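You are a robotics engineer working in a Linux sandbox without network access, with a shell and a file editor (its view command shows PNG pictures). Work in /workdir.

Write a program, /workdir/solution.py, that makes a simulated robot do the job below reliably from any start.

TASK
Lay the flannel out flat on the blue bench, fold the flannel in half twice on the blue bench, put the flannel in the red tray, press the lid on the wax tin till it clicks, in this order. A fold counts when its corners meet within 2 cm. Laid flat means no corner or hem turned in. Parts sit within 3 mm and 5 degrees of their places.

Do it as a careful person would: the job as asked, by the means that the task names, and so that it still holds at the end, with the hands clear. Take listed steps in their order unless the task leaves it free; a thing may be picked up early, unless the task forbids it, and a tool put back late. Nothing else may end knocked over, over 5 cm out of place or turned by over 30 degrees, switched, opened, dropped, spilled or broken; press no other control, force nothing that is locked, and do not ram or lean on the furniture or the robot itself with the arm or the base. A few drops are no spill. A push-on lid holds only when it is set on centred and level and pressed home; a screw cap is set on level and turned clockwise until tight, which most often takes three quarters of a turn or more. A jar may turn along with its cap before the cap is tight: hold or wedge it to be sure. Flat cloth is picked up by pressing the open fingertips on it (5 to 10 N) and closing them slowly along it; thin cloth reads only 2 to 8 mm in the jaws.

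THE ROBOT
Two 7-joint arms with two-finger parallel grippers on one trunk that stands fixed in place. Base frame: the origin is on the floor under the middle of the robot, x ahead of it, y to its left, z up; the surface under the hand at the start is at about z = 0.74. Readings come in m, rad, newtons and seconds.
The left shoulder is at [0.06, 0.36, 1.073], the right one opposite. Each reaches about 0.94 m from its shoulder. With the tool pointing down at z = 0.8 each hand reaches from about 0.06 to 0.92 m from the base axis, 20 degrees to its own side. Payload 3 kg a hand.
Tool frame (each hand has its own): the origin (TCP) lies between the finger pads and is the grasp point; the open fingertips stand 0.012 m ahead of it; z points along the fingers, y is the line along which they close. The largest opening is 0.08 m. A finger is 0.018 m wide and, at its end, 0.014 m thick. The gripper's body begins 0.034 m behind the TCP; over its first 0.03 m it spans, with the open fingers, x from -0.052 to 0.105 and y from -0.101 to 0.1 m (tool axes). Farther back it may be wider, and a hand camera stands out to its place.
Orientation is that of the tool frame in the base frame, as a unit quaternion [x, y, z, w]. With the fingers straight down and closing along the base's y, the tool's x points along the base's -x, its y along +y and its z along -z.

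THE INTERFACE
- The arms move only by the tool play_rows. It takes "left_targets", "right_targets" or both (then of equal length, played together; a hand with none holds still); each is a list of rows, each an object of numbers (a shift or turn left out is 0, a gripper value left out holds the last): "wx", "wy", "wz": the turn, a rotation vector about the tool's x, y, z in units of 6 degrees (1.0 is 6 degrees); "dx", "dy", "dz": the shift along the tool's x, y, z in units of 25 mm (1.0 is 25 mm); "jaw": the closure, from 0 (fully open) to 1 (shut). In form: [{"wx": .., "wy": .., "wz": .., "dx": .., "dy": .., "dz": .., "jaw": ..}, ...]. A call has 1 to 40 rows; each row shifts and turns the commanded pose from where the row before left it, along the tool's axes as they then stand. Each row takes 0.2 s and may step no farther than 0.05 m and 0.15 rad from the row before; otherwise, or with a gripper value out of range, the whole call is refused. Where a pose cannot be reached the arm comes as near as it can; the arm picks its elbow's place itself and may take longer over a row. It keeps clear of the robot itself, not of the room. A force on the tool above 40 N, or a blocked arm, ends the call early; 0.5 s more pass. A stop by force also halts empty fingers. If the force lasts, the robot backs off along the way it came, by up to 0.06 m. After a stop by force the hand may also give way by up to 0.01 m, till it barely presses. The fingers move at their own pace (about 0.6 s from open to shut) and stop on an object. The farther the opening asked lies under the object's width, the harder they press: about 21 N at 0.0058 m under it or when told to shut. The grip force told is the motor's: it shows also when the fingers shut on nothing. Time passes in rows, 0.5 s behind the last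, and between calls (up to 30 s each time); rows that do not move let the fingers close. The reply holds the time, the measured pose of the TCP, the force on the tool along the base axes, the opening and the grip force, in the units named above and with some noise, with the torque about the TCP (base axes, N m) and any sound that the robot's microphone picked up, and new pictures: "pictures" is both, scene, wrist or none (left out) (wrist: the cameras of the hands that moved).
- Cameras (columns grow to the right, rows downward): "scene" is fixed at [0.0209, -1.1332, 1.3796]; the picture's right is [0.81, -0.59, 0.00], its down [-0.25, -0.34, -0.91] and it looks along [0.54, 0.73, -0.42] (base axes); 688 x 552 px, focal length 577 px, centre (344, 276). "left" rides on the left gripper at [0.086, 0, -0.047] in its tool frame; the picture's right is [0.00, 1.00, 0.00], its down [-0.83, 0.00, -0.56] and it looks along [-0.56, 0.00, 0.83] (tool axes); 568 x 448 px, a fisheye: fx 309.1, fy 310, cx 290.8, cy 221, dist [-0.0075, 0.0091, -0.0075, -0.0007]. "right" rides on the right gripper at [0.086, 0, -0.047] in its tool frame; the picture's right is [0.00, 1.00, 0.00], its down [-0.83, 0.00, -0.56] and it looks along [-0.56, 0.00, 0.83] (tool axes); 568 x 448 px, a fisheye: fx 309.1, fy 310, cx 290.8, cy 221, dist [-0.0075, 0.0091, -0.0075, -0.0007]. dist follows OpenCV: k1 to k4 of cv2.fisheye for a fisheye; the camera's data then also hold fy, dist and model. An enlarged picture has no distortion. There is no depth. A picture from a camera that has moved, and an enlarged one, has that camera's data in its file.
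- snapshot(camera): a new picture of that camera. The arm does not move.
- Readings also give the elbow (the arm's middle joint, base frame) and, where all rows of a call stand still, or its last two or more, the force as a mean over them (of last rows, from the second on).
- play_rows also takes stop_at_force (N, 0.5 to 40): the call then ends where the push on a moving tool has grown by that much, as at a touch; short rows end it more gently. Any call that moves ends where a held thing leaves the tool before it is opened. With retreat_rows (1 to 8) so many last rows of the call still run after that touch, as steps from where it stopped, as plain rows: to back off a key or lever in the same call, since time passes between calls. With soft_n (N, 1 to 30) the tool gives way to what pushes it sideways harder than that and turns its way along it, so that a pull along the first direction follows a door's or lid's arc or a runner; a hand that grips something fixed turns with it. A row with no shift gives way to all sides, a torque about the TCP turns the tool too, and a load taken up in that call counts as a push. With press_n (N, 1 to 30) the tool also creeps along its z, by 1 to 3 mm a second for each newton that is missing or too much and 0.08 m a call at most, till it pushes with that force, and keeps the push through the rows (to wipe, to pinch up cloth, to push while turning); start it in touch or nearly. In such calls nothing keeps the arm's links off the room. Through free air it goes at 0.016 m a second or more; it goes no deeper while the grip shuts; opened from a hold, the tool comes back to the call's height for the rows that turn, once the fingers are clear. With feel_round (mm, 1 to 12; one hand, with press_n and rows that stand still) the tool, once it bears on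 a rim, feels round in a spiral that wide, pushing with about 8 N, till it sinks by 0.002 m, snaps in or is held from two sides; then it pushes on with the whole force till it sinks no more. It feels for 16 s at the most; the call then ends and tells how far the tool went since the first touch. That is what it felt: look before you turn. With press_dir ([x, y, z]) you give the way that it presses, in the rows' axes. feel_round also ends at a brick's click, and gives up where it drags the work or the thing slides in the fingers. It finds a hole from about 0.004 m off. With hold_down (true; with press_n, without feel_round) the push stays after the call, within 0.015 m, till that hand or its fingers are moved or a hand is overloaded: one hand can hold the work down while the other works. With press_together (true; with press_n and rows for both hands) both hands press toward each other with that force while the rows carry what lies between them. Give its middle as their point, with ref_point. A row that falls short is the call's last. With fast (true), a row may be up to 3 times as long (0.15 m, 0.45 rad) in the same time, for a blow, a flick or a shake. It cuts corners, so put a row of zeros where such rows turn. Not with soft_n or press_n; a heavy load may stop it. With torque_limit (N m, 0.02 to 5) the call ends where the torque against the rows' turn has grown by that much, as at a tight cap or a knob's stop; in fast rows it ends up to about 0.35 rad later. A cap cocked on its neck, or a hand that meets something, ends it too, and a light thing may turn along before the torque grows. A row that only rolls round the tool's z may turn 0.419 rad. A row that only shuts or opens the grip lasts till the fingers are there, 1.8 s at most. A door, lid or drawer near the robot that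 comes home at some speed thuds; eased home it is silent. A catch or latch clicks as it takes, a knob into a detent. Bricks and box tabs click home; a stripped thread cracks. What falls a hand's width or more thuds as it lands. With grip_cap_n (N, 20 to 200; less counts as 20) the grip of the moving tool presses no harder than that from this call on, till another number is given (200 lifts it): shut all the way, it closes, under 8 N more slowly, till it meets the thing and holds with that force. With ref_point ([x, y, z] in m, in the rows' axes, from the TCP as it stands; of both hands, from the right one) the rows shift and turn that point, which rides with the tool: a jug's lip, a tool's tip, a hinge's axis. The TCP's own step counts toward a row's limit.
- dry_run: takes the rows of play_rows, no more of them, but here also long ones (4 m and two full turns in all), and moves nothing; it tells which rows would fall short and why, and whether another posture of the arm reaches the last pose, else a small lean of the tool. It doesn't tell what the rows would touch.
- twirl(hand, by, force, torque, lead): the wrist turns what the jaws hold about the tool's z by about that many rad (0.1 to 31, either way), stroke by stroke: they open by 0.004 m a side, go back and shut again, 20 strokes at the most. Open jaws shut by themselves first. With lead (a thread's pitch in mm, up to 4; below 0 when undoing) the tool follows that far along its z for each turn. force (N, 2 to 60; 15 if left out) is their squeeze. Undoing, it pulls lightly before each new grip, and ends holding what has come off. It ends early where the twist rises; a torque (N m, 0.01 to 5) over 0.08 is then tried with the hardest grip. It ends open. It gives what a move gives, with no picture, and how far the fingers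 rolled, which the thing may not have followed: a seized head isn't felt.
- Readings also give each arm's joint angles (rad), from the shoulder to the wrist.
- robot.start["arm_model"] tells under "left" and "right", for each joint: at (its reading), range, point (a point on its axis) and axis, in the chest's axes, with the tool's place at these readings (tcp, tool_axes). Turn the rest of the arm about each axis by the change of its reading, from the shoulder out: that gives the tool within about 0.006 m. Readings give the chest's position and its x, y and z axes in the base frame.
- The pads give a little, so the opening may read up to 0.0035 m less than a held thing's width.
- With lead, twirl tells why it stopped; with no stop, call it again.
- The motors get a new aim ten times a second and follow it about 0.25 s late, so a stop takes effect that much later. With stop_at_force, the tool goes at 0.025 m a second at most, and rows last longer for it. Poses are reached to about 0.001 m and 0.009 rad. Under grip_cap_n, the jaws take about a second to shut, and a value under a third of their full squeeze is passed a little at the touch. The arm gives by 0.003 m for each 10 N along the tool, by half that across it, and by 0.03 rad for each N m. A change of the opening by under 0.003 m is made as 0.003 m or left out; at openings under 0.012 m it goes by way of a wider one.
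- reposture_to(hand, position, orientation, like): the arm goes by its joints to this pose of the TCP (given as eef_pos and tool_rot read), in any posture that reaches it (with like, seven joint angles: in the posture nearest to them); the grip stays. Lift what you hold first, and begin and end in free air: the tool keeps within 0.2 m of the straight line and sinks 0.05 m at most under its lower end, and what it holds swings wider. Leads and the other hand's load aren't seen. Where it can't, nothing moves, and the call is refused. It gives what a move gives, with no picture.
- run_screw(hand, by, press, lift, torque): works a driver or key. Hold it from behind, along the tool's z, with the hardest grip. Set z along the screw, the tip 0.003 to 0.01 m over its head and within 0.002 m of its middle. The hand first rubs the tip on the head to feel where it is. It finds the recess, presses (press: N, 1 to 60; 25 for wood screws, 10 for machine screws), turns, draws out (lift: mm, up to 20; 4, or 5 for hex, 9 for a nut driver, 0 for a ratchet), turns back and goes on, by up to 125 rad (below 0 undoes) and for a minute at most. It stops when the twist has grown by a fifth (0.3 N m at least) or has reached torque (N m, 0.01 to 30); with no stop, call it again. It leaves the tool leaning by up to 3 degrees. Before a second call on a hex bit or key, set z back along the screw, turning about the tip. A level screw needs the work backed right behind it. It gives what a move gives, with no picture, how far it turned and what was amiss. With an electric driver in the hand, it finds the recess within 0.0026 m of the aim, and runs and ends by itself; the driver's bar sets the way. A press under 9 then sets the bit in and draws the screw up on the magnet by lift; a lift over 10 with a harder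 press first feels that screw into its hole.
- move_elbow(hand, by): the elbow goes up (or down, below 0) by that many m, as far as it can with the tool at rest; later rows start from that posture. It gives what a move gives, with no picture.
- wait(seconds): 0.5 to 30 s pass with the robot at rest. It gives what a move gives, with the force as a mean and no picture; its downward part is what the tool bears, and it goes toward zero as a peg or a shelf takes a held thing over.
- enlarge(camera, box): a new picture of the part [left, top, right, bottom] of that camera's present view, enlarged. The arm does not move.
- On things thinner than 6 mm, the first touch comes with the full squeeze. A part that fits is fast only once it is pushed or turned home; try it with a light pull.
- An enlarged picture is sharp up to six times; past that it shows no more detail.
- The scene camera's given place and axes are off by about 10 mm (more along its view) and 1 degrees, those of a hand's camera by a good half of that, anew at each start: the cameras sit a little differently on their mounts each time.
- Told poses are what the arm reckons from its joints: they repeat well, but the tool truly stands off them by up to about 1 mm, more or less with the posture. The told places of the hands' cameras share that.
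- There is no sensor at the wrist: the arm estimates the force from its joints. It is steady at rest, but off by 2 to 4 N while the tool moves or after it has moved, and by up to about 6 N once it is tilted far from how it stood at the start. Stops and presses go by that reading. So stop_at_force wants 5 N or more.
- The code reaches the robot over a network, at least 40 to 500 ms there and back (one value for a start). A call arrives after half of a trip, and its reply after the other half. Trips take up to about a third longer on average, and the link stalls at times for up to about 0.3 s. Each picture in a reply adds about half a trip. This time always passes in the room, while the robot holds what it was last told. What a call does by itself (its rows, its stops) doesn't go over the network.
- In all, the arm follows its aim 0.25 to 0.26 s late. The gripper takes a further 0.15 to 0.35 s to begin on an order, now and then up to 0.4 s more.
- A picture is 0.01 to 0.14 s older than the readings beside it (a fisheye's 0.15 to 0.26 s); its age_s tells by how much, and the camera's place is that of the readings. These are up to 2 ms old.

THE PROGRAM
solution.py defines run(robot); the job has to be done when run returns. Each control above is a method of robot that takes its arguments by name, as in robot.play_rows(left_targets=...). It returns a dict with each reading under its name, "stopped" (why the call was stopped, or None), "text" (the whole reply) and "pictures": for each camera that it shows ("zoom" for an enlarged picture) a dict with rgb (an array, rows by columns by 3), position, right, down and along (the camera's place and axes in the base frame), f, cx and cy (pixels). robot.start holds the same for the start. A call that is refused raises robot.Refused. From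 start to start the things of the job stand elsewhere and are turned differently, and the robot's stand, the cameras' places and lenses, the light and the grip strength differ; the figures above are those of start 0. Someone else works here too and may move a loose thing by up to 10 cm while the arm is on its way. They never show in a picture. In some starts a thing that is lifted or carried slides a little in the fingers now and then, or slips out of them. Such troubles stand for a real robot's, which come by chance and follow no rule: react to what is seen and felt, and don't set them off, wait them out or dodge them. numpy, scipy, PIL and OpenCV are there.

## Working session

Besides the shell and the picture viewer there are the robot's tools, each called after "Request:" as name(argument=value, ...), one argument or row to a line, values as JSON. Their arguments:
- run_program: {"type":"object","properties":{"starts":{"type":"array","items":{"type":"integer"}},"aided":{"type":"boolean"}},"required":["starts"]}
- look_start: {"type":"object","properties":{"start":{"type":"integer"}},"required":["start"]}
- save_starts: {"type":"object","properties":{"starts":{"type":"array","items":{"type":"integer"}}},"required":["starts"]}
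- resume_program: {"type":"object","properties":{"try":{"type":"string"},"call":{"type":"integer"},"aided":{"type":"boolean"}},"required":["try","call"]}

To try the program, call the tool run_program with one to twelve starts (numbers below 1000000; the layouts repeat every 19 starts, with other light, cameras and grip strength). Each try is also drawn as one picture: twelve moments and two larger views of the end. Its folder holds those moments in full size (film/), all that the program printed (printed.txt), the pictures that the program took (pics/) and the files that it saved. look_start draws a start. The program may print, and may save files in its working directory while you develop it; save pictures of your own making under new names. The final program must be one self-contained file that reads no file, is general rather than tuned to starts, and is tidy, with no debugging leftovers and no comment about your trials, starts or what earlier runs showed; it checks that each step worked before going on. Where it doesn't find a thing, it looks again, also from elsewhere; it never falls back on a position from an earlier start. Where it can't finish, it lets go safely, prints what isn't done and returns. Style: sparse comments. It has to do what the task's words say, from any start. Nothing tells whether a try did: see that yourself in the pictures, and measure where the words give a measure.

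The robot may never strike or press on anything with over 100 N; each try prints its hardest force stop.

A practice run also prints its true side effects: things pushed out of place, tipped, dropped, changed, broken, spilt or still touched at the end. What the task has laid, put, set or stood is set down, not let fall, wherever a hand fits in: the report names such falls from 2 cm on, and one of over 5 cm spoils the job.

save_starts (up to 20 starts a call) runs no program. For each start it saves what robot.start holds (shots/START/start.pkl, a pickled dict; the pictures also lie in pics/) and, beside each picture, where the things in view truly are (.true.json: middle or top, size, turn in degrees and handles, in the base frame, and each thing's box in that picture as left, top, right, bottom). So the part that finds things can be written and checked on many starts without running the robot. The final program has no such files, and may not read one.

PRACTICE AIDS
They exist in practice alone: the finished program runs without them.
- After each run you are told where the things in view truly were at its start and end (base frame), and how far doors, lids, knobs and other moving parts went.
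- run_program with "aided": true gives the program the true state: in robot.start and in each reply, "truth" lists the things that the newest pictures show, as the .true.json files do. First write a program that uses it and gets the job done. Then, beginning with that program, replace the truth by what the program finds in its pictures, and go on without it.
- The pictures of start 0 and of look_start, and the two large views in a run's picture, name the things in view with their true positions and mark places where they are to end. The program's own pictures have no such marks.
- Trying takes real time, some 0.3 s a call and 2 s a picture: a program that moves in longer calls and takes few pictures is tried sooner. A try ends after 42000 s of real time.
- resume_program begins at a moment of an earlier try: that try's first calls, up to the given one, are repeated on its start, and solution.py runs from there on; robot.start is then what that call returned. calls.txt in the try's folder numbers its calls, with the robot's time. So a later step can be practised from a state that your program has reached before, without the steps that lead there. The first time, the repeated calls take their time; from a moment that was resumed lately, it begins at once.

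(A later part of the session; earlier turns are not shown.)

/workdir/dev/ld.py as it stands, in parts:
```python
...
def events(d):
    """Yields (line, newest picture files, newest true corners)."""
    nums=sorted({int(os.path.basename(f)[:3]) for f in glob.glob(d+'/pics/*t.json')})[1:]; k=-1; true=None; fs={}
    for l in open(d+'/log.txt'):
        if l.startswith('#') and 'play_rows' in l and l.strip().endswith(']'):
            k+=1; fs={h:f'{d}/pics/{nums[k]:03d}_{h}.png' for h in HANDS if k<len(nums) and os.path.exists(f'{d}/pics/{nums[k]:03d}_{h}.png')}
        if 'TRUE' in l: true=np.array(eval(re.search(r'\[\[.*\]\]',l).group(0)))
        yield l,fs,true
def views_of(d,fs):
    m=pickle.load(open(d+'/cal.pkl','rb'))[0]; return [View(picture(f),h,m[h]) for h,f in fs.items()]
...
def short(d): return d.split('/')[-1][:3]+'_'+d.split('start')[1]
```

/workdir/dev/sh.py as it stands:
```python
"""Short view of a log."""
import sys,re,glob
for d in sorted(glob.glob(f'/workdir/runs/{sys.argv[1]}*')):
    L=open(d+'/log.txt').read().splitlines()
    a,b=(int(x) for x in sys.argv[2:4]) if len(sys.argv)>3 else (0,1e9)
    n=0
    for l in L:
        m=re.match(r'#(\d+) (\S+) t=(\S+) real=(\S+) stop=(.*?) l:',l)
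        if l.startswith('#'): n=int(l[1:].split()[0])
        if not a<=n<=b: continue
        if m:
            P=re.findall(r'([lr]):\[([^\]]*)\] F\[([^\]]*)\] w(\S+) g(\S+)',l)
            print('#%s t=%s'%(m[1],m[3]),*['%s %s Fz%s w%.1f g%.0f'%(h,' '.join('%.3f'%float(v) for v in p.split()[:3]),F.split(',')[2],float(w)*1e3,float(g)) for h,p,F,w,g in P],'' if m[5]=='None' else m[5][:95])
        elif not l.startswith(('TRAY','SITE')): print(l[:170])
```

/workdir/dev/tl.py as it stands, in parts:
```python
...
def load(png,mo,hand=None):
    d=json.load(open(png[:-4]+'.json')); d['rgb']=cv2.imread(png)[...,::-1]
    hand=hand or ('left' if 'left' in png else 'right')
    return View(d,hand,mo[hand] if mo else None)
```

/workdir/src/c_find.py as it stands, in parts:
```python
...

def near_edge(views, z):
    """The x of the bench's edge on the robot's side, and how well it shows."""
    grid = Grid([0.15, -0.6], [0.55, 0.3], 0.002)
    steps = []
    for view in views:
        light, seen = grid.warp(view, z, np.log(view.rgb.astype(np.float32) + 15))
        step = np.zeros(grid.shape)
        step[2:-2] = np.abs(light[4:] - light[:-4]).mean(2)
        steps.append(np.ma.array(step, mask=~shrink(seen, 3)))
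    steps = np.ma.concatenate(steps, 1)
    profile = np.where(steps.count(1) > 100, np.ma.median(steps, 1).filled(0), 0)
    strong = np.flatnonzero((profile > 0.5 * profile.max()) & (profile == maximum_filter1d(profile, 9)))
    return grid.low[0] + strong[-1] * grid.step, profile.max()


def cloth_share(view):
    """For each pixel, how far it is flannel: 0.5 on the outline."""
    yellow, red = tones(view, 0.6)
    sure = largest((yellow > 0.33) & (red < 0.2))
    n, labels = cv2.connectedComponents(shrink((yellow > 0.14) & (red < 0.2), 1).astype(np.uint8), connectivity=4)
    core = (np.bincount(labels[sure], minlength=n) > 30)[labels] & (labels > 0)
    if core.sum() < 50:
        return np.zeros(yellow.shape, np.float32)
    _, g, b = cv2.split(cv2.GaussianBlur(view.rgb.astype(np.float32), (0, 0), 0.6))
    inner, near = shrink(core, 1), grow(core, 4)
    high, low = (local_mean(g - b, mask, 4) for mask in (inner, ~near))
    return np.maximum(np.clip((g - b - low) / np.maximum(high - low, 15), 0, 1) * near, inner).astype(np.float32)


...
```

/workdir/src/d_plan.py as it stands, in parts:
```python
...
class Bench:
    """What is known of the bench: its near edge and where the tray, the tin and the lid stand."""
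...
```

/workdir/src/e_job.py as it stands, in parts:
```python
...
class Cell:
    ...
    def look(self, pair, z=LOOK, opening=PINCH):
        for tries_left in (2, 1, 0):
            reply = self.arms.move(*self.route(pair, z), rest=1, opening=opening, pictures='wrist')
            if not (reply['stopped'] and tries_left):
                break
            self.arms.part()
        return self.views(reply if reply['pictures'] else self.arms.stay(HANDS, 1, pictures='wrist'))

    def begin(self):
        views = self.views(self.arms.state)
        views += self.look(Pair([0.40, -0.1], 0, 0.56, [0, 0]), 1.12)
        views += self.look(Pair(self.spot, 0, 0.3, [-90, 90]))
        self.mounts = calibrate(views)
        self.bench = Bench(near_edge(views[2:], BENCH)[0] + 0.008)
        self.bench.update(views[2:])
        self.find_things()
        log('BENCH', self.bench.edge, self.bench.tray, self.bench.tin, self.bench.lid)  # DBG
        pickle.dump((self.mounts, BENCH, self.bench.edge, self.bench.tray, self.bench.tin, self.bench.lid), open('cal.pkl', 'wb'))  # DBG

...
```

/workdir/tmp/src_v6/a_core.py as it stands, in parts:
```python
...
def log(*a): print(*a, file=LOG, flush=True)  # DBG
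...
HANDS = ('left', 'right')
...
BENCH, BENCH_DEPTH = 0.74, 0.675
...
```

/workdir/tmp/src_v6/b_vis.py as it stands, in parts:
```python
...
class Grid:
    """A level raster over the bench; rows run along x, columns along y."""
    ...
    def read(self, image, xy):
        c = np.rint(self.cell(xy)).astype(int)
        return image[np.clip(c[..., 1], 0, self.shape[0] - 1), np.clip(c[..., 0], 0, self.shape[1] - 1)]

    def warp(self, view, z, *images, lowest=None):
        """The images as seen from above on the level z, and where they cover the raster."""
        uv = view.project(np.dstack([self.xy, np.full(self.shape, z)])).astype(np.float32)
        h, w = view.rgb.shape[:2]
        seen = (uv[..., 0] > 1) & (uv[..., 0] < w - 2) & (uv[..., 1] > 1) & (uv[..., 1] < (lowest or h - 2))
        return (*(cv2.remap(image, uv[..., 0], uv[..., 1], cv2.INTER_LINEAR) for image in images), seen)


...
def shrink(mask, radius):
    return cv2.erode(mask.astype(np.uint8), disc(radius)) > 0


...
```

View /workdir/tmp/m.png

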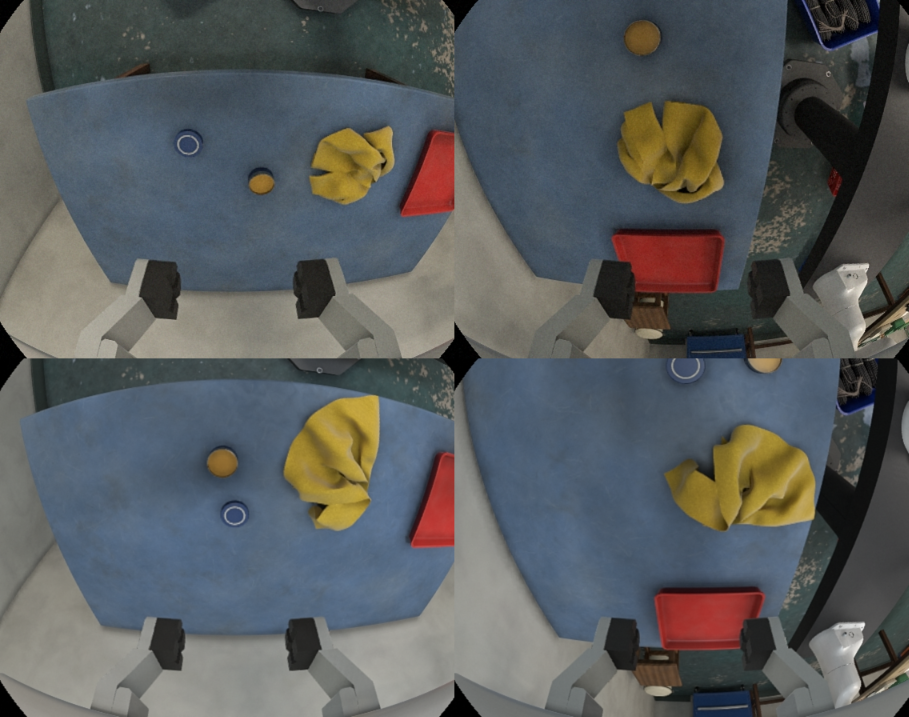

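```bash
cd /workdir; python3 - <<'E'
s=open('src/c_find.py').read()
i=s.index('def near_edge('); j=s.index('def cloth_share(')
s=s[:i]+'''def near_edge(*looks):
    """The x of the bench's near edge: the straight border that shows in the same place in every look."""
    grid = Grid([0.15, -0.6], [0.55, 0.3], 0.002)
    profiles = []
    for views in looks:
        steps = []
        for view in views:
            light, seen = grid.warp(view, BENCH, np.log(view.rgb.astype(np.float32) + 15))
            step = np.zeros(grid.shape)
            step[2:-2] = np.abs(light[4:] - light[:-4]).mean(2)
            steps.append(np.ma.array(step, mask=~shrink(seen, 3)))
        steps = np.ma.concatenate(steps, 1)
        profiles.append(np.where(steps.count(1) > 100, np.ma.median(steps, 1).filled(0), 0))
    profile = np.min(profiles, 0)
    strong = np.flatnonzero((profile > 0.6 * profile.max()) & (profile == maximum_filter1d(profile, 9)))
    log('EDGE', profile.max(), np.max(np.where(abs(np.arange(len(profile)) - strong[-1]) > 8, profile, 0)))  # DBG
    return grid.low[0] + strong[-1] * grid.step + 0.008


'''+s[j:]
open('src/c_find.py','w').write(s)
s=open('src/e_job.py').read()
s=s.replace("Bench(near_edge(views[2:], BENCH)[0] + 0.008)","Bench(near_edge(views[2:4], views[4:]))")
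open('src/e_job.py','w').write(s)
E
cd dev; cat > ed.py <<'E'
from ld import *
import ld
L=pickle.load(open('../tmp/layouts.pkl','rb')); last=[]
ld.log=lambda *a:last.append(a)
for d in sorted(x for p in ('045','035','025') for x in glob.glob(f'/workdir/runs/{p}*')):
    V=[views_of(d,{h:f'{d}/pics/{n:03d}_{h}.png' for h in HANDS}) for n in (1,2)]
    e=near_edge(*V); t=L[int(d.split('start')[1])%19]['blue bench']['top'][0]-.3375
    print(short(d),'%.0f(%.2f/%.2f)'%((e-t)*1e3,*last[-1][1:]),'was %.0f;'%((pickle.load(open(d+'/cal.pkl','rb'))[2]-t)*1e3),end=' ')
E
python3 ed.py; echo; cd ..; grep -h "SHAPE 1" runs/045_start63/log.txt runs/045_start74/log.txt | grep "area 0.5" | cut -c1-100;  grep -h -B3 -A1 "^STAGE -1 call 198" runs/045_start58/log.txt | cut -c1-150; grep -h "^CREASE" runs/045_*/log.txt; grep -A2 "STAGE 2" -B3 runs/045_start58/log.txt | cut -c1-150; grep TRUE runs/045_start58/log.txt | tail -8 | cut -c1-130
```

```text
025_20 -2(0.48/0.06) was -2; 025_21 -3(0.40/0.06) was -3; 025_25 -0(0.54/0.06) was -0; 025_28 -0(0.44/0.05) was -0; 025_32 -2(0.56/0.07) was -4; 025_37 -0(0.50/0.04) was -0; 035_38 1(0.37/0.05) was -1; 035_39 -2(0.38/0.04) was -190; 035_40 -3(0.38/0.04) was -3; 035_41 -2(0.53/0.05) was -2; 035_42 2(0.39/0.04) was 2; 035_43 -1(0.43/0.07) was -1; 035_44 -2(0.42/0.05) was -2; 035_45 -3(0.44/0.06) was -3; 035_47 -2(0.47/0.06) was -2; 035_52 -4(0.49/0.07) was -4; 035_55 -0(0.49/0.04) was -0; 035_56 -2(0.50/0.05) was -2; 045_58 -0(0.58/0.06) was -0; 045_59 -1(0.37/0.06) was -84; 045_60 -4(0.42/0.07) was -4; 045_61 -0(0.45/0.04) was -0; 045_63 -4(0.37/0.06) was -4; 045_66 -2(0.43/0.05) was -2; 045_69 -2(0.39/0.06) was -2; 045_70 -0(0.27/0.06) was -184; 045_71 -4(0.22/0.07) was -184; 045_73 -1(0.37/0.04) was -86; 045_74 2(0.47/0.04) was -0; 045_75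 -0(0.58/0.04) was -0; 
SHAPE 1 off [ 0.0163  0.0024 -0.0017 -0.0036] stray 0.0086 blunt 0.0119 skew 0.0045 area 0.511 [[0.3
SHAPE 1 off [0.0049 0.0002 0.009  0.0016] stray 0.0036 blunt 0.0047 skew 0.0016 area 0.518 [[0.543, 
SHAPE 1 off [ 0.01    0.0034 -0.0025 -0.0047] stray 0.0106 blunt 0.0149 skew 0.0046 area 0.506 [[0.3
SHAPE 1 off [ 0.0045 -0.0001  0.0031  0.0004] stray 0.0031 blunt 0.0047 skew 0.0011 area 0.510 [[0.3
SHAPE 2 off [ 0.0131 -0.0012  0.0026  0.0044] stray 0.0078 blunt 0.0100 skew 0.0001 area 0.266 [[0.431, 0.158], [0.609, 0.147], [0.617, 0.31], [0.45, 
SHAPE 2 off [ 0.0131 -0.0012  0.0026  0.0044] stray 0.0078 blunt 0.0100 skew 0.0001 area 0.266 [[0.431, 0.158], [0.609, 0.147], [0.617, 0.31], [0.45, 
SHAPE 0 off [-0.1519 -0.1662 -0.1624 -0.1606] stray 0.0078 blunt 0.0100 skew 0.0001 area 0.266 [[0.431, 0.158], [0.609, 0.147], [0.617, 0.31], [0.45, 
STAGE -1 call 198 area 0.27
#199 dry 15 every row is in reach
CREASE 0.0044 0.0021 0.0028
TRAYFIT 0.015
#178 reposture_to t=376.4 real=5.3 stop=None l:[  0.4754   0.1323   1.0802 -90.       0.    ] F[-0.5, -0.3, 0.2] w0.0446 g0.0 r:[ 0.475  -0.1673  1.07
SHAPE 2 off [ 0.0112 -0.008  -0.0007  0.0054] stray 0.0073 blunt 0.0098 skew 0.0018 area 0.258 [[0.413, -0.103], [0.589, -0.101], [0.587, 0.056], [0.4
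STAGE 2 call 178 area 0.26
#179 play_rows t=379.6 real=10.4 stop=None l:[ 0.4002  0.2001  1.14    0.3437 -0.1142] F[0.9, 0.7, -0.5] w0.0446 g0.0 r:[ 0.3999 -0.4006  1.1397 -0.23
    TRUE [[0.412, -0.097, 0.743], [0.415, -0.097, 0.741], [0.424, -0.103, 0.741], [0.427, -0.104, 0.748]] 0.27 0.763
    TRUE [[0.412, -0.097, 0.743], [0.415, -0.097, 0.741], [0.424, -0.103, 0.741], [0.427, -0.104, 0.748]] 0.27 0.763
    TRUE [[0.412, -0.097, 0.743], [0.415, -0.097, 0.741], [0.424, -0.103, 0.741], [0.427, -0.104, 0.748]] 0.27 0.763
    TRUE [[0.414, -0.097, 0.742], [0.417, -0.097, 0.741], [0.426, -0.103, 0.741], [0.429, -0.105, 0.748]] 0.25 0.763
    TRUE [[0.381, 0.168, 0.759], [0.394, 0.168, 0.76], [0.394, 0.164, 0.768], [0.37, 0.16, 0.776]] 0.06 0.944
    TRUE [[0.433, 0.163, 0.76], [0.433, 0.166, 0.757], [0.447, 0.156, 0.745], [0.44, 0.156, 0.755]] 0.25 0.771
    TRUE [[0.433, 0.165, 0.758], [0.433, 0.166, 0.755], [0.448, 0.157, 0.745], [0.443, 0.158, 0.754]] 0.26 0.771
    TRUE [[0.433, 0.165, 0.758], [0.433, 0.166, 0.755], [0.448, 0.157, 0.745], [0.443, 0.158, 0.754]] 0.26 0.771
    TRUE [[0.58, 0.013, 0.741], [0.393, -0.07, 0.741], [0.522, -0.208, 0.764], [0.585, -0.079, 0.742]] 0.53 0.776
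```

```bash
cd /workdir; ls runs/045_start58/*.png runs/045_start63/d*.png runs/045_start74/d*.png | xargs -n1 basename | tr '\n' ' '; ls runs/045_start58/pics | tail -22 | grep png | tr '\n' ' '; python3 - <<'E'
import cv2,numpy as np,glob
def crop(f):
    im=cv2.imread(f); hsv=cv2.cvtColor(im,cv2.COLOR_BGR2HSV); m=((hsv[...,0]>15)&(hsv[...,0]<35)&(hsv[...,1]>120)).astype(np.uint8)
    n,l,st,c=cv2.connectedComponentsWithStats(m); k=1+st[1:,4].argmax(); x,y=map(int,c[k])
    im=cv2.copyMakeBorder(im,200,200,200,200,0); return im[y+200-100:y+200+100,x+200-160:x+200+160]
fs=[glob.glob('runs/045_start63/d09*')[0],glob.glob('runs/045_start74/d08*')[0],glob.glob('runs/045_start58/d13*')[0],glob.glob('runs/045_start58/d14*')[0]]
ims=[cv2.resize(crop(f),None,fx=1.5,fy=1.5) for f in fs]
cv2.imwrite('tmp/m.png',np.vstack([np.hstack(ims[:2]),np.hstack(ims[2:])]))
E
```

```text
d01_006.png d02_021.png d03_040.png d04_060.png d05_065.png d06_081.png d07_085.png d08_109.png d09_128.png d10_132.png d11_148.png d12_152.png d13_180.png d14_199.png d15_215.png film.png d01_006.png d02_020.png d03_041.png d04_061.png d05_082.png d06_104.png d07_117.png d08_139.png d09_156.png d10_176.png d11_194.png d12_214.png d01_006.png d02_021.png d03_041.png d04_058.png d05_071.png d06_088.png d07_107.png d08_126.png d09_147.png d10_165.png d11_185.png 223_right.png 228_left.png 228_right.png 230_left.png 230_right.png 235_left.png 235_right.png 238_left.png 238_right.png 253_left.png 253_right.png 
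```

View /workdir/tmp/m.png

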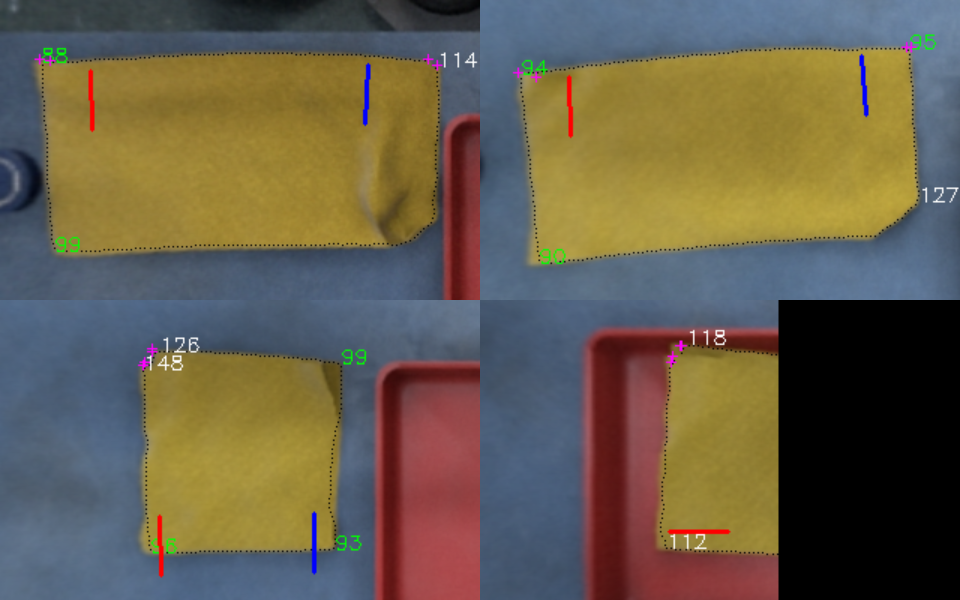

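```bash
cd /workdir/dev; cat > vw.py <<'E'
"""vw.py RUN first last [hands] [box]: pictures taken between two calls."""
from ld import *
d=glob.glob('/workdir/runs/'+sys.argv[1]+'*')[0]; a,b=int(sys.argv[2]),int(sys.argv[3]); hands=[h for h in HANDS if h[0] in (sys.argv[4] if len(sys.argv)>4 else 'lr')]
box=eval(sys.argv[5]) if len(sys.argv)>5 else (134,60,434,400); cols=[]; last=None
for l,fs,true in events(d):
    if l.startswith('#') and fs is not last:
        last=fs; n=int(l[1:].split()[0])
        if a<=n<=b and fs:
            ims=[cv2.imread(fs[h])[box[1]:box[3],box[0]:box[2]].copy() for h in hands if h in fs]
            cv2.putText(ims[0],str(n),(4,16),0,.6,(255,255,255),2)
            if len(ims)==len(hands): cols.append(np.vstack(ims))
im=np.hstack(cols); f=min(2,1500/im.shape[1]); cv2.imwrite(os.environ.get('O','/workdir/tmp/m.png'),cv2.resize(im,None,fx=f,fy=f,interpolation=cv2.INTER_CUBIC))
E
python3 sh.py 045_start74 108 124 | grep -v TRUE | cut -c1-120; python3 vw.py 045_start74 109 124
```

```text
#108 t=270.7 l 0.624 -0.037 0.839 Fz 0.8 w37.1 g0 r 0.316 -0.043 0.839 Fz 0.6 w36.2 g0 
#109 t=272.5 l 0.625 -0.035 0.766 Fz 0.6 w37.1 g0 r 0.316 -0.044 0.766 Fz -0.1 w36.2 g0 
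#110 t=273.9 l 0.624 -0.036 0.755 Fz 1.3 w37.1 g0 r 0.317 -0.043 0.754 Fz 1.8 w36.2 g0 
#111 t=275.4 l 0.624 -0.036 0.754 Fz 8.7 w36.9 g0 r 0.317 -0.043 0.754 Fz 2.8 w36.2 g0 
#112 t=276.9 l 0.624 -0.036 0.754 Fz 8.1 w36.9 g0 r 0.317 -0.044 0.754 Fz 18.0 w36.2 g0 
#113 t=286.2 l 0.625 -0.037 0.754 Fz 5.9 w1.9 g20 r 0.316 -0.043 0.754 Fz 6.1 w2.6 g20 
#114 t=287.3 l 0.623 -0.035 0.775 Fz 0.6 w1.7 g20 r 0.316 -0.044 0.776 Fz 0.4 w2.6 g20 
#115 t=289.5 l 0.625 -0.037 0.955 Fz -1.0 w1.7 g20 r 0.316 -0.044 0.955 Fz -0.2 w2.6 g20 
#116 t=294.4 l 0.199 0.081 0.955 Fz -0.6 w1.7 g20 r 0.219 -0.225 0.954 Fz -0.2 w2.6 g20 
#117 t=295.4 l 0.199 0.081 0.955 Fz -0.5 w1.7 g20 r 0.219 -0.225 0.954 Fz -0.4 w2.6 g20 
#118 t=301.4 l 0.459 0.100 0.767 Fz 1.7 w1.7 g20 r 0.481 -0.208 0.767 Fz -0.2 w2.6 g20 
#119 t=302.6 l 0.459 0.100 0.767 Fz 1.5 w1.7 g20 r 0.481 -0.208 0.767 Fz -0.8 w2.6 g20 
#120 t=305.6 l 0.474 0.101 0.767 Fz 2.7 w29.6 g0 r 0.495 -0.206 0.768 Fz -1.9 w30.1 g0 
#121 t=307.7 l 0.496 0.102 0.758 Fz 1.1 w29.6 g0 r 0.517 -0.205 0.759 Fz 1.1 w30.1 g0 
#122 t=309.1 l 0.495 0.102 0.819 Fz -0.2 w29.6 g0 r 0.516 -0.205 0.819 Fz 1.1 w30.1 g0 
#123 t=311.7 l 0.400 0.089 1.079 Fz 1.2 w44.5 g0 r 0.402 -0.209 1.081 Fz 0.6 w45.1 g0 
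#124 t=313.9 l 0.400 0.089 1.079 Fz 0.1 w44.5 g0 r 0.401 -0.209 1.081 Fz 0.2 w45.1 g0 
```

View /workdir/tmp/m.png

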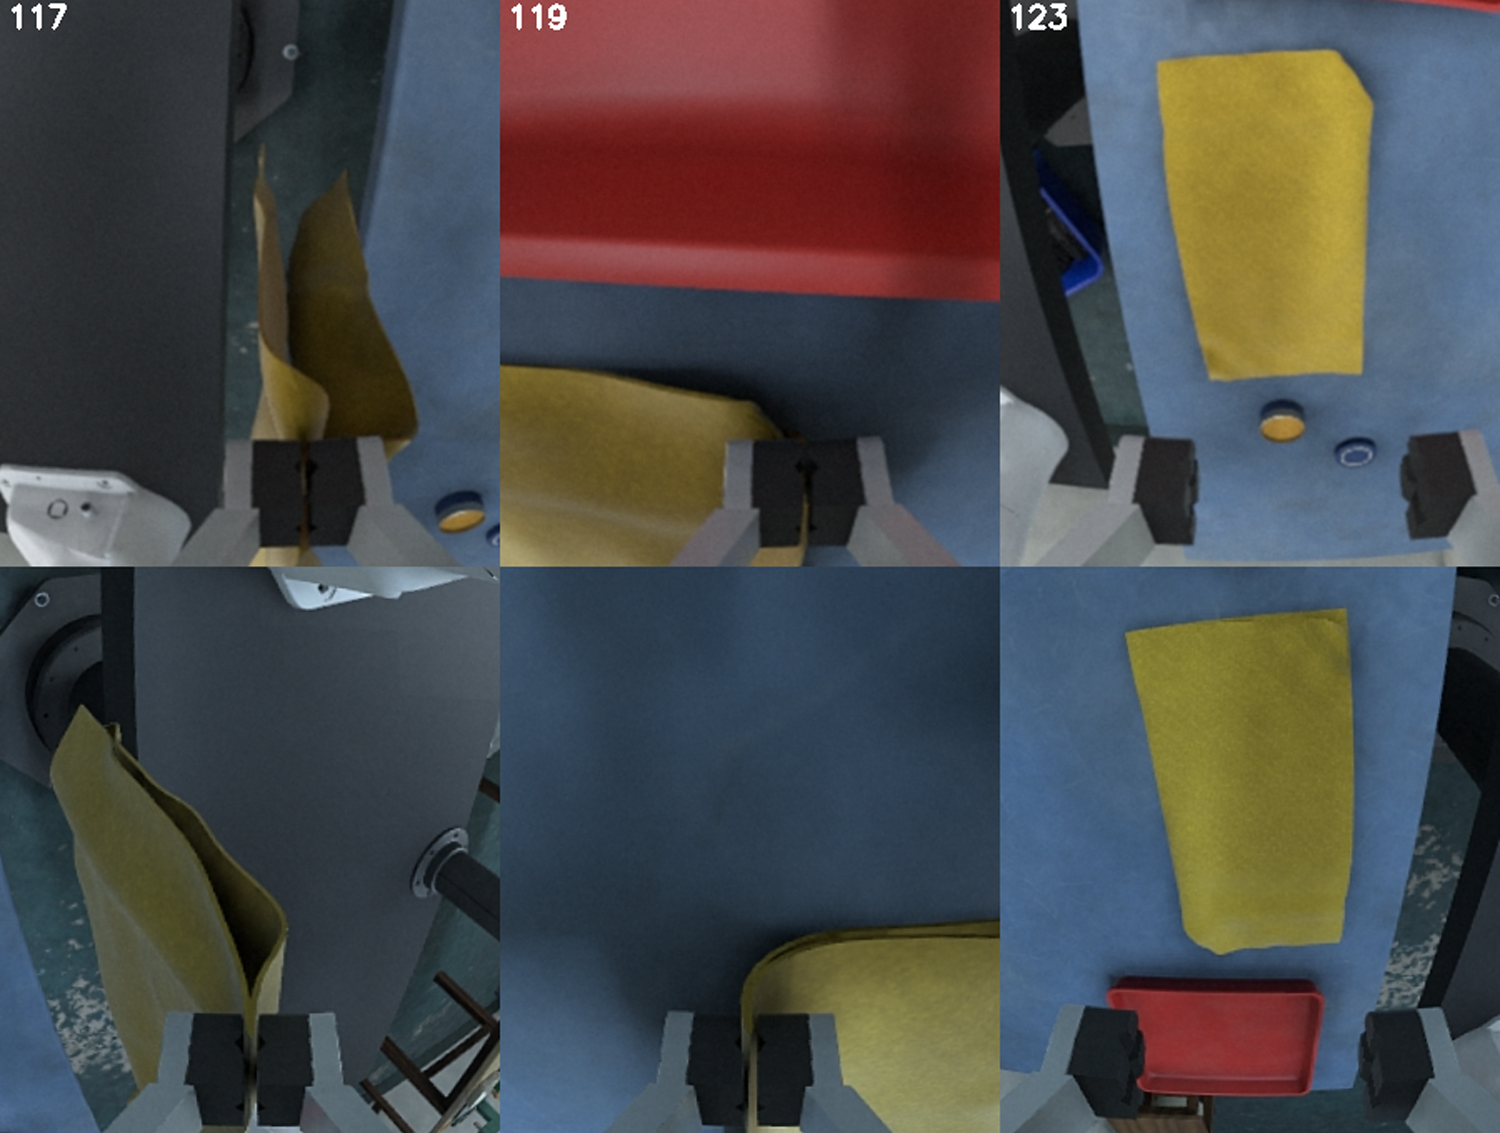

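```bash
cd /workdir; ls; wc -l src/*; cat src/a_core.py
```

```text
__pycache__
dev
mont.py
pics
runs
shots
solution.py
src
start0
tmp
  325 src/a_core.py
  164 src/b_vis.py
  237 src/c_find.py
  229 src/d_plan.py
  579 src/e_job.py
  146 src/f_lid.py
   18 src/g_run.py
 1698 total
"""Spread a flannel, fold it twice, put it in the tray and press the lid on the wax tin."""
from contextlib import suppress
from itertools import product

import cv2
import numpy as np
from scipy.ndimage import gaussian_filter1d, maximum_filter1d
from scipy.optimize import least_squares
from scipy.spatial.transform import Rotation
import time, pickle  # DBG
LOG = open('log.txt', 'a')  # DBG
def log(*a): print(*a, file=LOG, flush=True)  # DBG
np.set_printoptions(precision=4, suppress=True, linewidth=200, legacy='1.25')  # DBG

HANDS = ('left', 'right')
SIDE = {'left': 1, 'right': -1}
SHOULDER = {'left': np.array([0.06, 0.36, 1.073]), 'right': np.array([0.06, -0.36, 1.073])}

BENCH, BENCH_DEPTH = 0.74, 0.675
TOUCH = BENCH + 0.014
CLOTH = 0.33
PINCH, GATHER = 0.045, 0.021
TRAY_RIM, TRAY_FLOOR, TRAY_SIZE = 0.03, 0.004, 0.245
TIN_HEIGHT, TIN_RADIUS = 0.027, 0.026
LID_HEIGHT, LID_RADIUS, LID_RING = 0.012, 0.028, 0.019


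class GiveUp(Exception):
    pass


class Mishap(Exception):
    """A step went wrong; the robot has to let go and look again."""


# ---------------------------------------------------------------- geometry

def norm(v):
    return np.linalg.norm(v, axis=-1)


def unit(v):
    v = np.asarray(v, float)
    return v / (norm(v)[..., None] + 1e-12)


def cross(a, b):
    return a[..., 0] * b[..., 1] - a[..., 1] * b[..., 0]


def heading(degrees):
    a = np.radians(degrees)
    return np.stack([np.cos(a), np.sin(a)], -1)


def bearing(v):
    return np.degrees(np.arctan2(v[..., 1], v[..., 0]))


def wrap(angle, period=360.0):
    return (angle + period / 2) % period - period / 2


def fit_line(points):
    """Middle, direction (from first to last) and scatter of points."""
    middle = points.mean(0)
    _, s, vt = np.linalg.svd(points - middle, full_matrices=False)
    return middle, vt[0] * np.sign(vt[0] @ (points[-1] - points[0])), s[1] / np.sqrt(len(points))


def meet(a, b):
    return a[0] + a[1] * cross(b[0] - a[0], b[1]) / (cross(a[1], b[1]) + 1e-9)


def to_segment(p, a, b):
    t = np.clip(((p - a) * (b - a)).sum(-1) / (((b - a) ** 2).sum(-1) + 1e-12), 0, 1)
    return norm(p - a - t[..., None] * (b - a))


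# ---------------------------------------------------------------- arms

def pose(xy, z, yaw, lean=0.0):
    """Fingers down, or leaning ahead; at yaw 0 they close along y with the camera on the robot's side."""
    return np.array([xy[0], xy[1], z, yaw, lean], float)


def attitude(p, splay):
    return Rotation.from_euler('YZY', [-p[4], p[3], 180 - splay], degrees=True)


def spare_reach(hand, xy, z, lean=0.0):
    """How much farther the wrist could go from the shoulder, or toward it."""
    pointing = np.array([np.sin(np.radians(lean)), 0, -np.cos(np.radians(lean))])
    v = np.concatenate([xy, np.full(xy.shape[:-1] + (1,), z)], -1) - 0.207 * pointing - SHOULDER[hand]
    along = v @ pointing
    stretch = np.hypot(norm(v - along[..., None] * pointing) - 0.088, along)
    return np.minimum(0.715 - stretch, (stretch - 0.195) / 3)


def easy_yaw(hand, xy):
    """The yaw in the middle of the wrist's range."""
    return bearing(xy - SHOULDER[hand][:2]) - 45 * SIDE[hand]


def yaw_ok(hand, p):
    return abs(p[3] - easy_yaw(hand, p[:2])) <= 145


def leaning(hand, p):
    """The pose, leaning as far as the arm needs to reach it; less is allowed near the bench."""
    leans = np.outer(np.arange(0, np.interp(p[2] - TOUCH, [0.01, 0.04, 0.13], [1, 21, 41]), 2), [1, -1]).ravel()
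    return np.r_[p[:4], max(leans, key=lambda lean: min(spare_reach(hand, p[:2], p[2], lean), 0.015))]


def body_gap(a, b):
    """The gap between two grippers' bodies and cameras, seen from above."""
    def boxes(p):
        x, y = -heading(p[3]), heading(p[3] + 90)
        return [p[:2] + np.array([u * x + v * y for u in us for v in (-w, w)])
                for us, w in (((-0.052, 0.04), 0.102), ((0.0, 0.11), 0.04))]
    axes = heading(np.array([a[3], a[3] + 90, b[3], b[3] + 90])).T
    return min(np.maximum((p @ axes).min(0) - (q @ axes).max(0), (q @ axes).min(0) - (p @ axes).max(0)).max()
               for p in boxes(a) for q in boxes(b))


def arm_gap(left, right):
    """The least distance from one hand to the other arm, seen from above; below 0 where the arms cross."""
    def beside(hand, shoulder, other):
        behind = ((other - hand) * unit(other - shoulder)).sum(-1)
        return to_segment(hand, shoulder, other) - 0.012 * np.clip(behind / 0.04, 0, 1)

    sl, sr = (SHOULDER[h][:2] for h in HANDS)
    gap = np.minimum(beside(left, sr, right), beside(right, sl, left))
    return np.where((cross(right - sr, left - sr) > 0) | (cross(left - sl, right - sl) < 0), gap, -gap)


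class Pair:
    """Two hands as one frame: middle, turn (0: the left hand lies along +y), span and each hand's yaw in it."""

    def __init__(self, middle, turn, span, yaws):
        self.middle, self.turn, self.span, self.yaws = np.array(middle[:2], float), turn, span, np.array(yaws, float)

    @classmethod
    def of(cls, left, right):
        turn = wrap(bearing(left[:2] - right[:2]) - 90)
        return cls((left[:2] + right[:2]) / 2, turn, norm(left[:2] - right[:2]), [left[3] - turn, right[3] - turn])

    def but(self, **changes):
        return Pair(**{**vars(self), **changes})

    def slack(self):
        """How much cloth the two pinches draw from between the hands."""
        return GATHER * np.abs(np.cos(np.radians(self.yaws))).sum()

    def gap(self):
        return body_gap(*self.at(0).values())

    def like(self, other):
        return all(norm(a[:2] - b[:2]) < 0.02 and abs(a[3] - b[3]) < 20 for a, b in zip(self.at(0).values(), other.at(0).values()))

    def toward(self, other, share):
        return Pair(**{k: v + (vars(other)[k] - v) * share for k, v in vars(self).items()})

    def at(self, z):
        return {h: pose(self.middle + SIDE[h] * self.span / 2 * heading(self.turn + 90), z, self.turn + yaw)
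                for h, yaw in zip(HANDS, self.yaws)}

    def clear(self):
        left, right = self.at(0).values()
        return self.gap() > 0.01 and arm_gap(left[:2], right[:2]) > 0.128 and yaw_ok('left', left) and yaw_ok('right', right)

    def sweep(self, other, z, other_z):
        """Poses on the way to another pair."""
        turns = np.abs(other.turn - self.turn + np.r_[0, other.yaws - self.yaws])
        shifts = [norm(a[:3] - b[:3]) for a, b in zip(self.at(z).values(), other.at(other_z).values())]
        n = int(max(turns.max() / 8, max(shifts) / 0.043)) + 1
        return [self.toward(other, k / n).at(z + (other_z - z) * k / n) for k in range(1, n + 1)]


class Arms:
    def __init__(self, robot):
        self.robot = robot
        self.state = dict(robot.start)
        self.clicked = False
        # Tilts both hands toward their cameras, which keeps the wrists apart over a narrow span.
        self.splay = 0.0
        self.count = 0  # DBG

    def call(self, name, **arguments):
        t = time.time()  # DBG
        try:
            reply = getattr(self.robot, name)(**arguments)
        except self.robot.Refused as refusal:
            log('REFUSED', name, refusal)  # DBG
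            raise Mishap(f'a move was refused ({refusal})') from None
        self.state.update(reply)
        self.clicked |= any(sound in reply['text'] for sound in ('heard: snap', 'heard: click'))
        self.count += 1  # DBG
        s = self.state  # DBG
        log(f"#{self.count} {name} t={s['t']} real={time.time() - t:.1f} stop={str(reply.get('stopped'))[:150]}", *[f"{h[0]}:{self.pose(h)} F{s[h + '_contact_force']} w{s[h + '_grip_width']} g{s[h + '_gripper_force']}" for h in HANDS], *[np.round(s[h + '_joint angles'], 1) for h in HANDS if reply['pictures'] or name == 'reposture_to'])  # DBG
        [log('    TRUE', o['own_corners'], o['lies_open'], o['top_z']) for o in reply.get('truth') or [] if o['name'] == 'flannel' and reply['pictures']]  # DBG
        [log('    TEXT', l[:300]) for l in reply['text'].splitlines() if any(w in l for w in ('sound', 'click', 'thud', 'heard', 'felt', 'short', 'slid'))]  # DBG
        self.truth = {**getattr(self, 'truth', {}), **{o['name']: o for o in reply.get('truth') or []}}  # DBG
        return reply

    def place(self, hand):
        return np.array(self.state[hand + '_eef_pos'], float)

    def rotation(self, hand):
        return Rotation.from_quat(self.state[hand + '_tool_rot'])

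    def width(self, hand):
        return self.state[hand + '_grip_width']

    def force(self, hand):
        return np.array(self.state[hand + '_contact_force'], float)

    def pose(self, hand):
        upright = self.rotation(hand) * Rotation.from_euler('y', self.splay, degrees=True)
        pointing = upright.apply([0, 0, 1])
        lean = np.degrees(np.arctan2(pointing[0], -pointing[2]))
        closing = (Rotation.from_euler('y', lean, degrees=True) * upright).apply([0, 1, 0])
        easy = easy_yaw(hand, self.place(hand)[:2])
        return np.r_[self.place(hand), wrap(bearing(closing) - 90 - easy) + easy, lean]

    def pair(self):
        return Pair.of(*map(self.pose, HANDS))

    def height(self):
        return np.mean([self.place(h)[2] for h in HANDS])

    def rows(self, path, step=0.047, twist=8.3):
        """Rows for each hand along a list of {hand: pose}."""
        last = {h: self.pose(h) for h in path[0]}
        at = {h: (self.place(h), self.rotation(h)) for h in last}
        rows = {h: [] for h in last}
        for goal in path:
            n = max(max(norm(goal[h][:3] - last[h][:3]) / step, norm(goal[h][3:] - last[h][3:]) / twist) for h in last)
            n = max(1, int(np.ceil(n)))
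            for h in last:
                for k in range(1, n + 1):
                    p = last[h] + (goal[h] - last[h]) * k / n
                    back = at[h][1].inv()
                    shift = back.apply(p[:3] - at[h][0]) / 0.025
                    turn = (back * attitude(p, self.splay)).as_rotvec(degrees=True) / 6
                    turn *= min(1, 1.03 * twist / 6 / (norm(turn) + 1e-9))
                    rows[h].append(dict(zip(('dx', 'dy', 'dz', 'wx', 'wy', 'wz'), map(float, (*shift, *turn)))))
                    at[h] = (p[:3], at[h][1] * Rotation.from_rotvec(turn * 6, degrees=True))
            last = goal
        return rows

    def play(self, rows, pictures=None, **options):
        n = len(next(iter(rows.values())))
        for first in range(0, n, 40):
            if pictures and first + 40 >= n:
                options['pictures'] = pictures
            reply = self.call('play_rows', **{h + '_targets': r[first:first + 40] for h, r in rows.items()}, **options)
            if reply['stopped']:
                break
        return reply

    def move(self, *path, step=0.047, opening=None, rest=0, **options):
        """Goes along a list of {hand: pose}; the reply counts as stopped where the hands fell short."""
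        rows = self.rows([{h: leaning(h, p) for h, p in goal.items()} for goal in path], step)
        for r in rows.values():
            r += [dict(dx=0.0) for _ in range(rest)]
            if opening is not None:
                r[0]['jaw'] = closure(opening)
        reply = self.play(rows, **options)
        if not reply['stopped'] and max(norm(self.place(h) - p[:3]) for h, p in path[-1].items()) > 0.015:
            reply = {**reply, 'stopped': 'an arm fell short'}
        return reply

    def can(self, *path):
        """Whether the arms would get along a path."""
        path = path[::-(len(path) // 36 + 1)][::-1]
        rows = self.rows([{h: leaning(h, p) for h, p in goal.items()} for goal in path], 1.0, 170)
        reply = self.robot.dry_run(**{h + '_targets': r for h, r in rows.items()})
        self.count += 1  # DBG
        log(f'#{self.count} dry', len(path), reply['text'][:230].replace('\n', ' | '))  # DBG
        return 'fall short' not in reply['text']

    def elbows_out(self):
        """Turns the shoulders outward, which keeps the forearms apart; the hands stay where they are."""
        for hand in HANDS:
            angles = np.array(self.state[hand + '_joint angles'], float)
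            turn = -SIDE[hand] * np.radians(bearing(self.place(hand) - SHOULDER[hand])) - 0.8 - angles[0]
            if abs(turn) > 0.3:
                with suppress(Mishap):
                    self.call('reposture_to', hand=hand, like=(angles + [turn, 0, -turn, 0, 0, 0, 0]).tolist(),
                              position=self.place(hand).tolist(), orientation=self.rotation(hand).as_quat().tolist())

    def part(self):
        """Moves the hands away from each other, one at a time, the one that reaches farther first."""
        for hand in sorted(HANDS, key=lambda h: -norm(self.place(h) - SHOULDER[h])):
            outward = heading(bearing(self.place(hand) - SHOULDER[hand]) + 100 * SIDE[hand])
            self.move({hand: self.pose(hand) + np.r_[0.04 * outward, 0.03, 0, 0]})

    def stay(self, hands, rows, **options):
        return self.play({h: [dict(dx=0.0)] * rows for h in hands}, **options)

    def jaws(self, hands, opening, **options):
        return self.play({h: [dict(jaw=closure(opening))] for h in hands}, **options)

    def jaws_beside(self, hands, opening, side, step=0.005):
        """Opens or shuts the jaws while the finger on one side stays where it is."""
        n = int(max(abs(opening - self.width(h)) for h in hands) / step) + 1
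        rows = {}
        for h in hands:
            shift = np.sign(self.rotation(h).apply([0, 1, 0])[:2] @ side) * (self.width(h) - max(opening, 0.004)) / 2
            openings = np.r_[np.linspace(self.width(h), opening, n + 1)[1:], opening]
            rows[h] = [dict(jaw=closure(o), dy=float(shift / n / 0.025 * (k > 0))) for k, o in enumerate(openings)]
        return self.play(rows, grip_cap_n=200)

    def slide(self, places, force):
        """Slides pressed fingertips to new places."""
        shifts = {h: np.r_[p[:2] - self.place(h)[:2], 0] for h, p in places.items()}
        n = int(max(map(norm, shifts.values())) / 0.005)
        if n:
            steps = {h: self.rotation(h).inv().apply(shift) / 0.025 / n for h, shift in shifts.items()}
            self.play({h: [dict(dx=float(d[0]), dy=float(d[1]))] * n for h, d in steps.items()}, press_n=force)


def closure(opening):
    return float(np.clip(1 - opening / 0.08, 0, 1))
```

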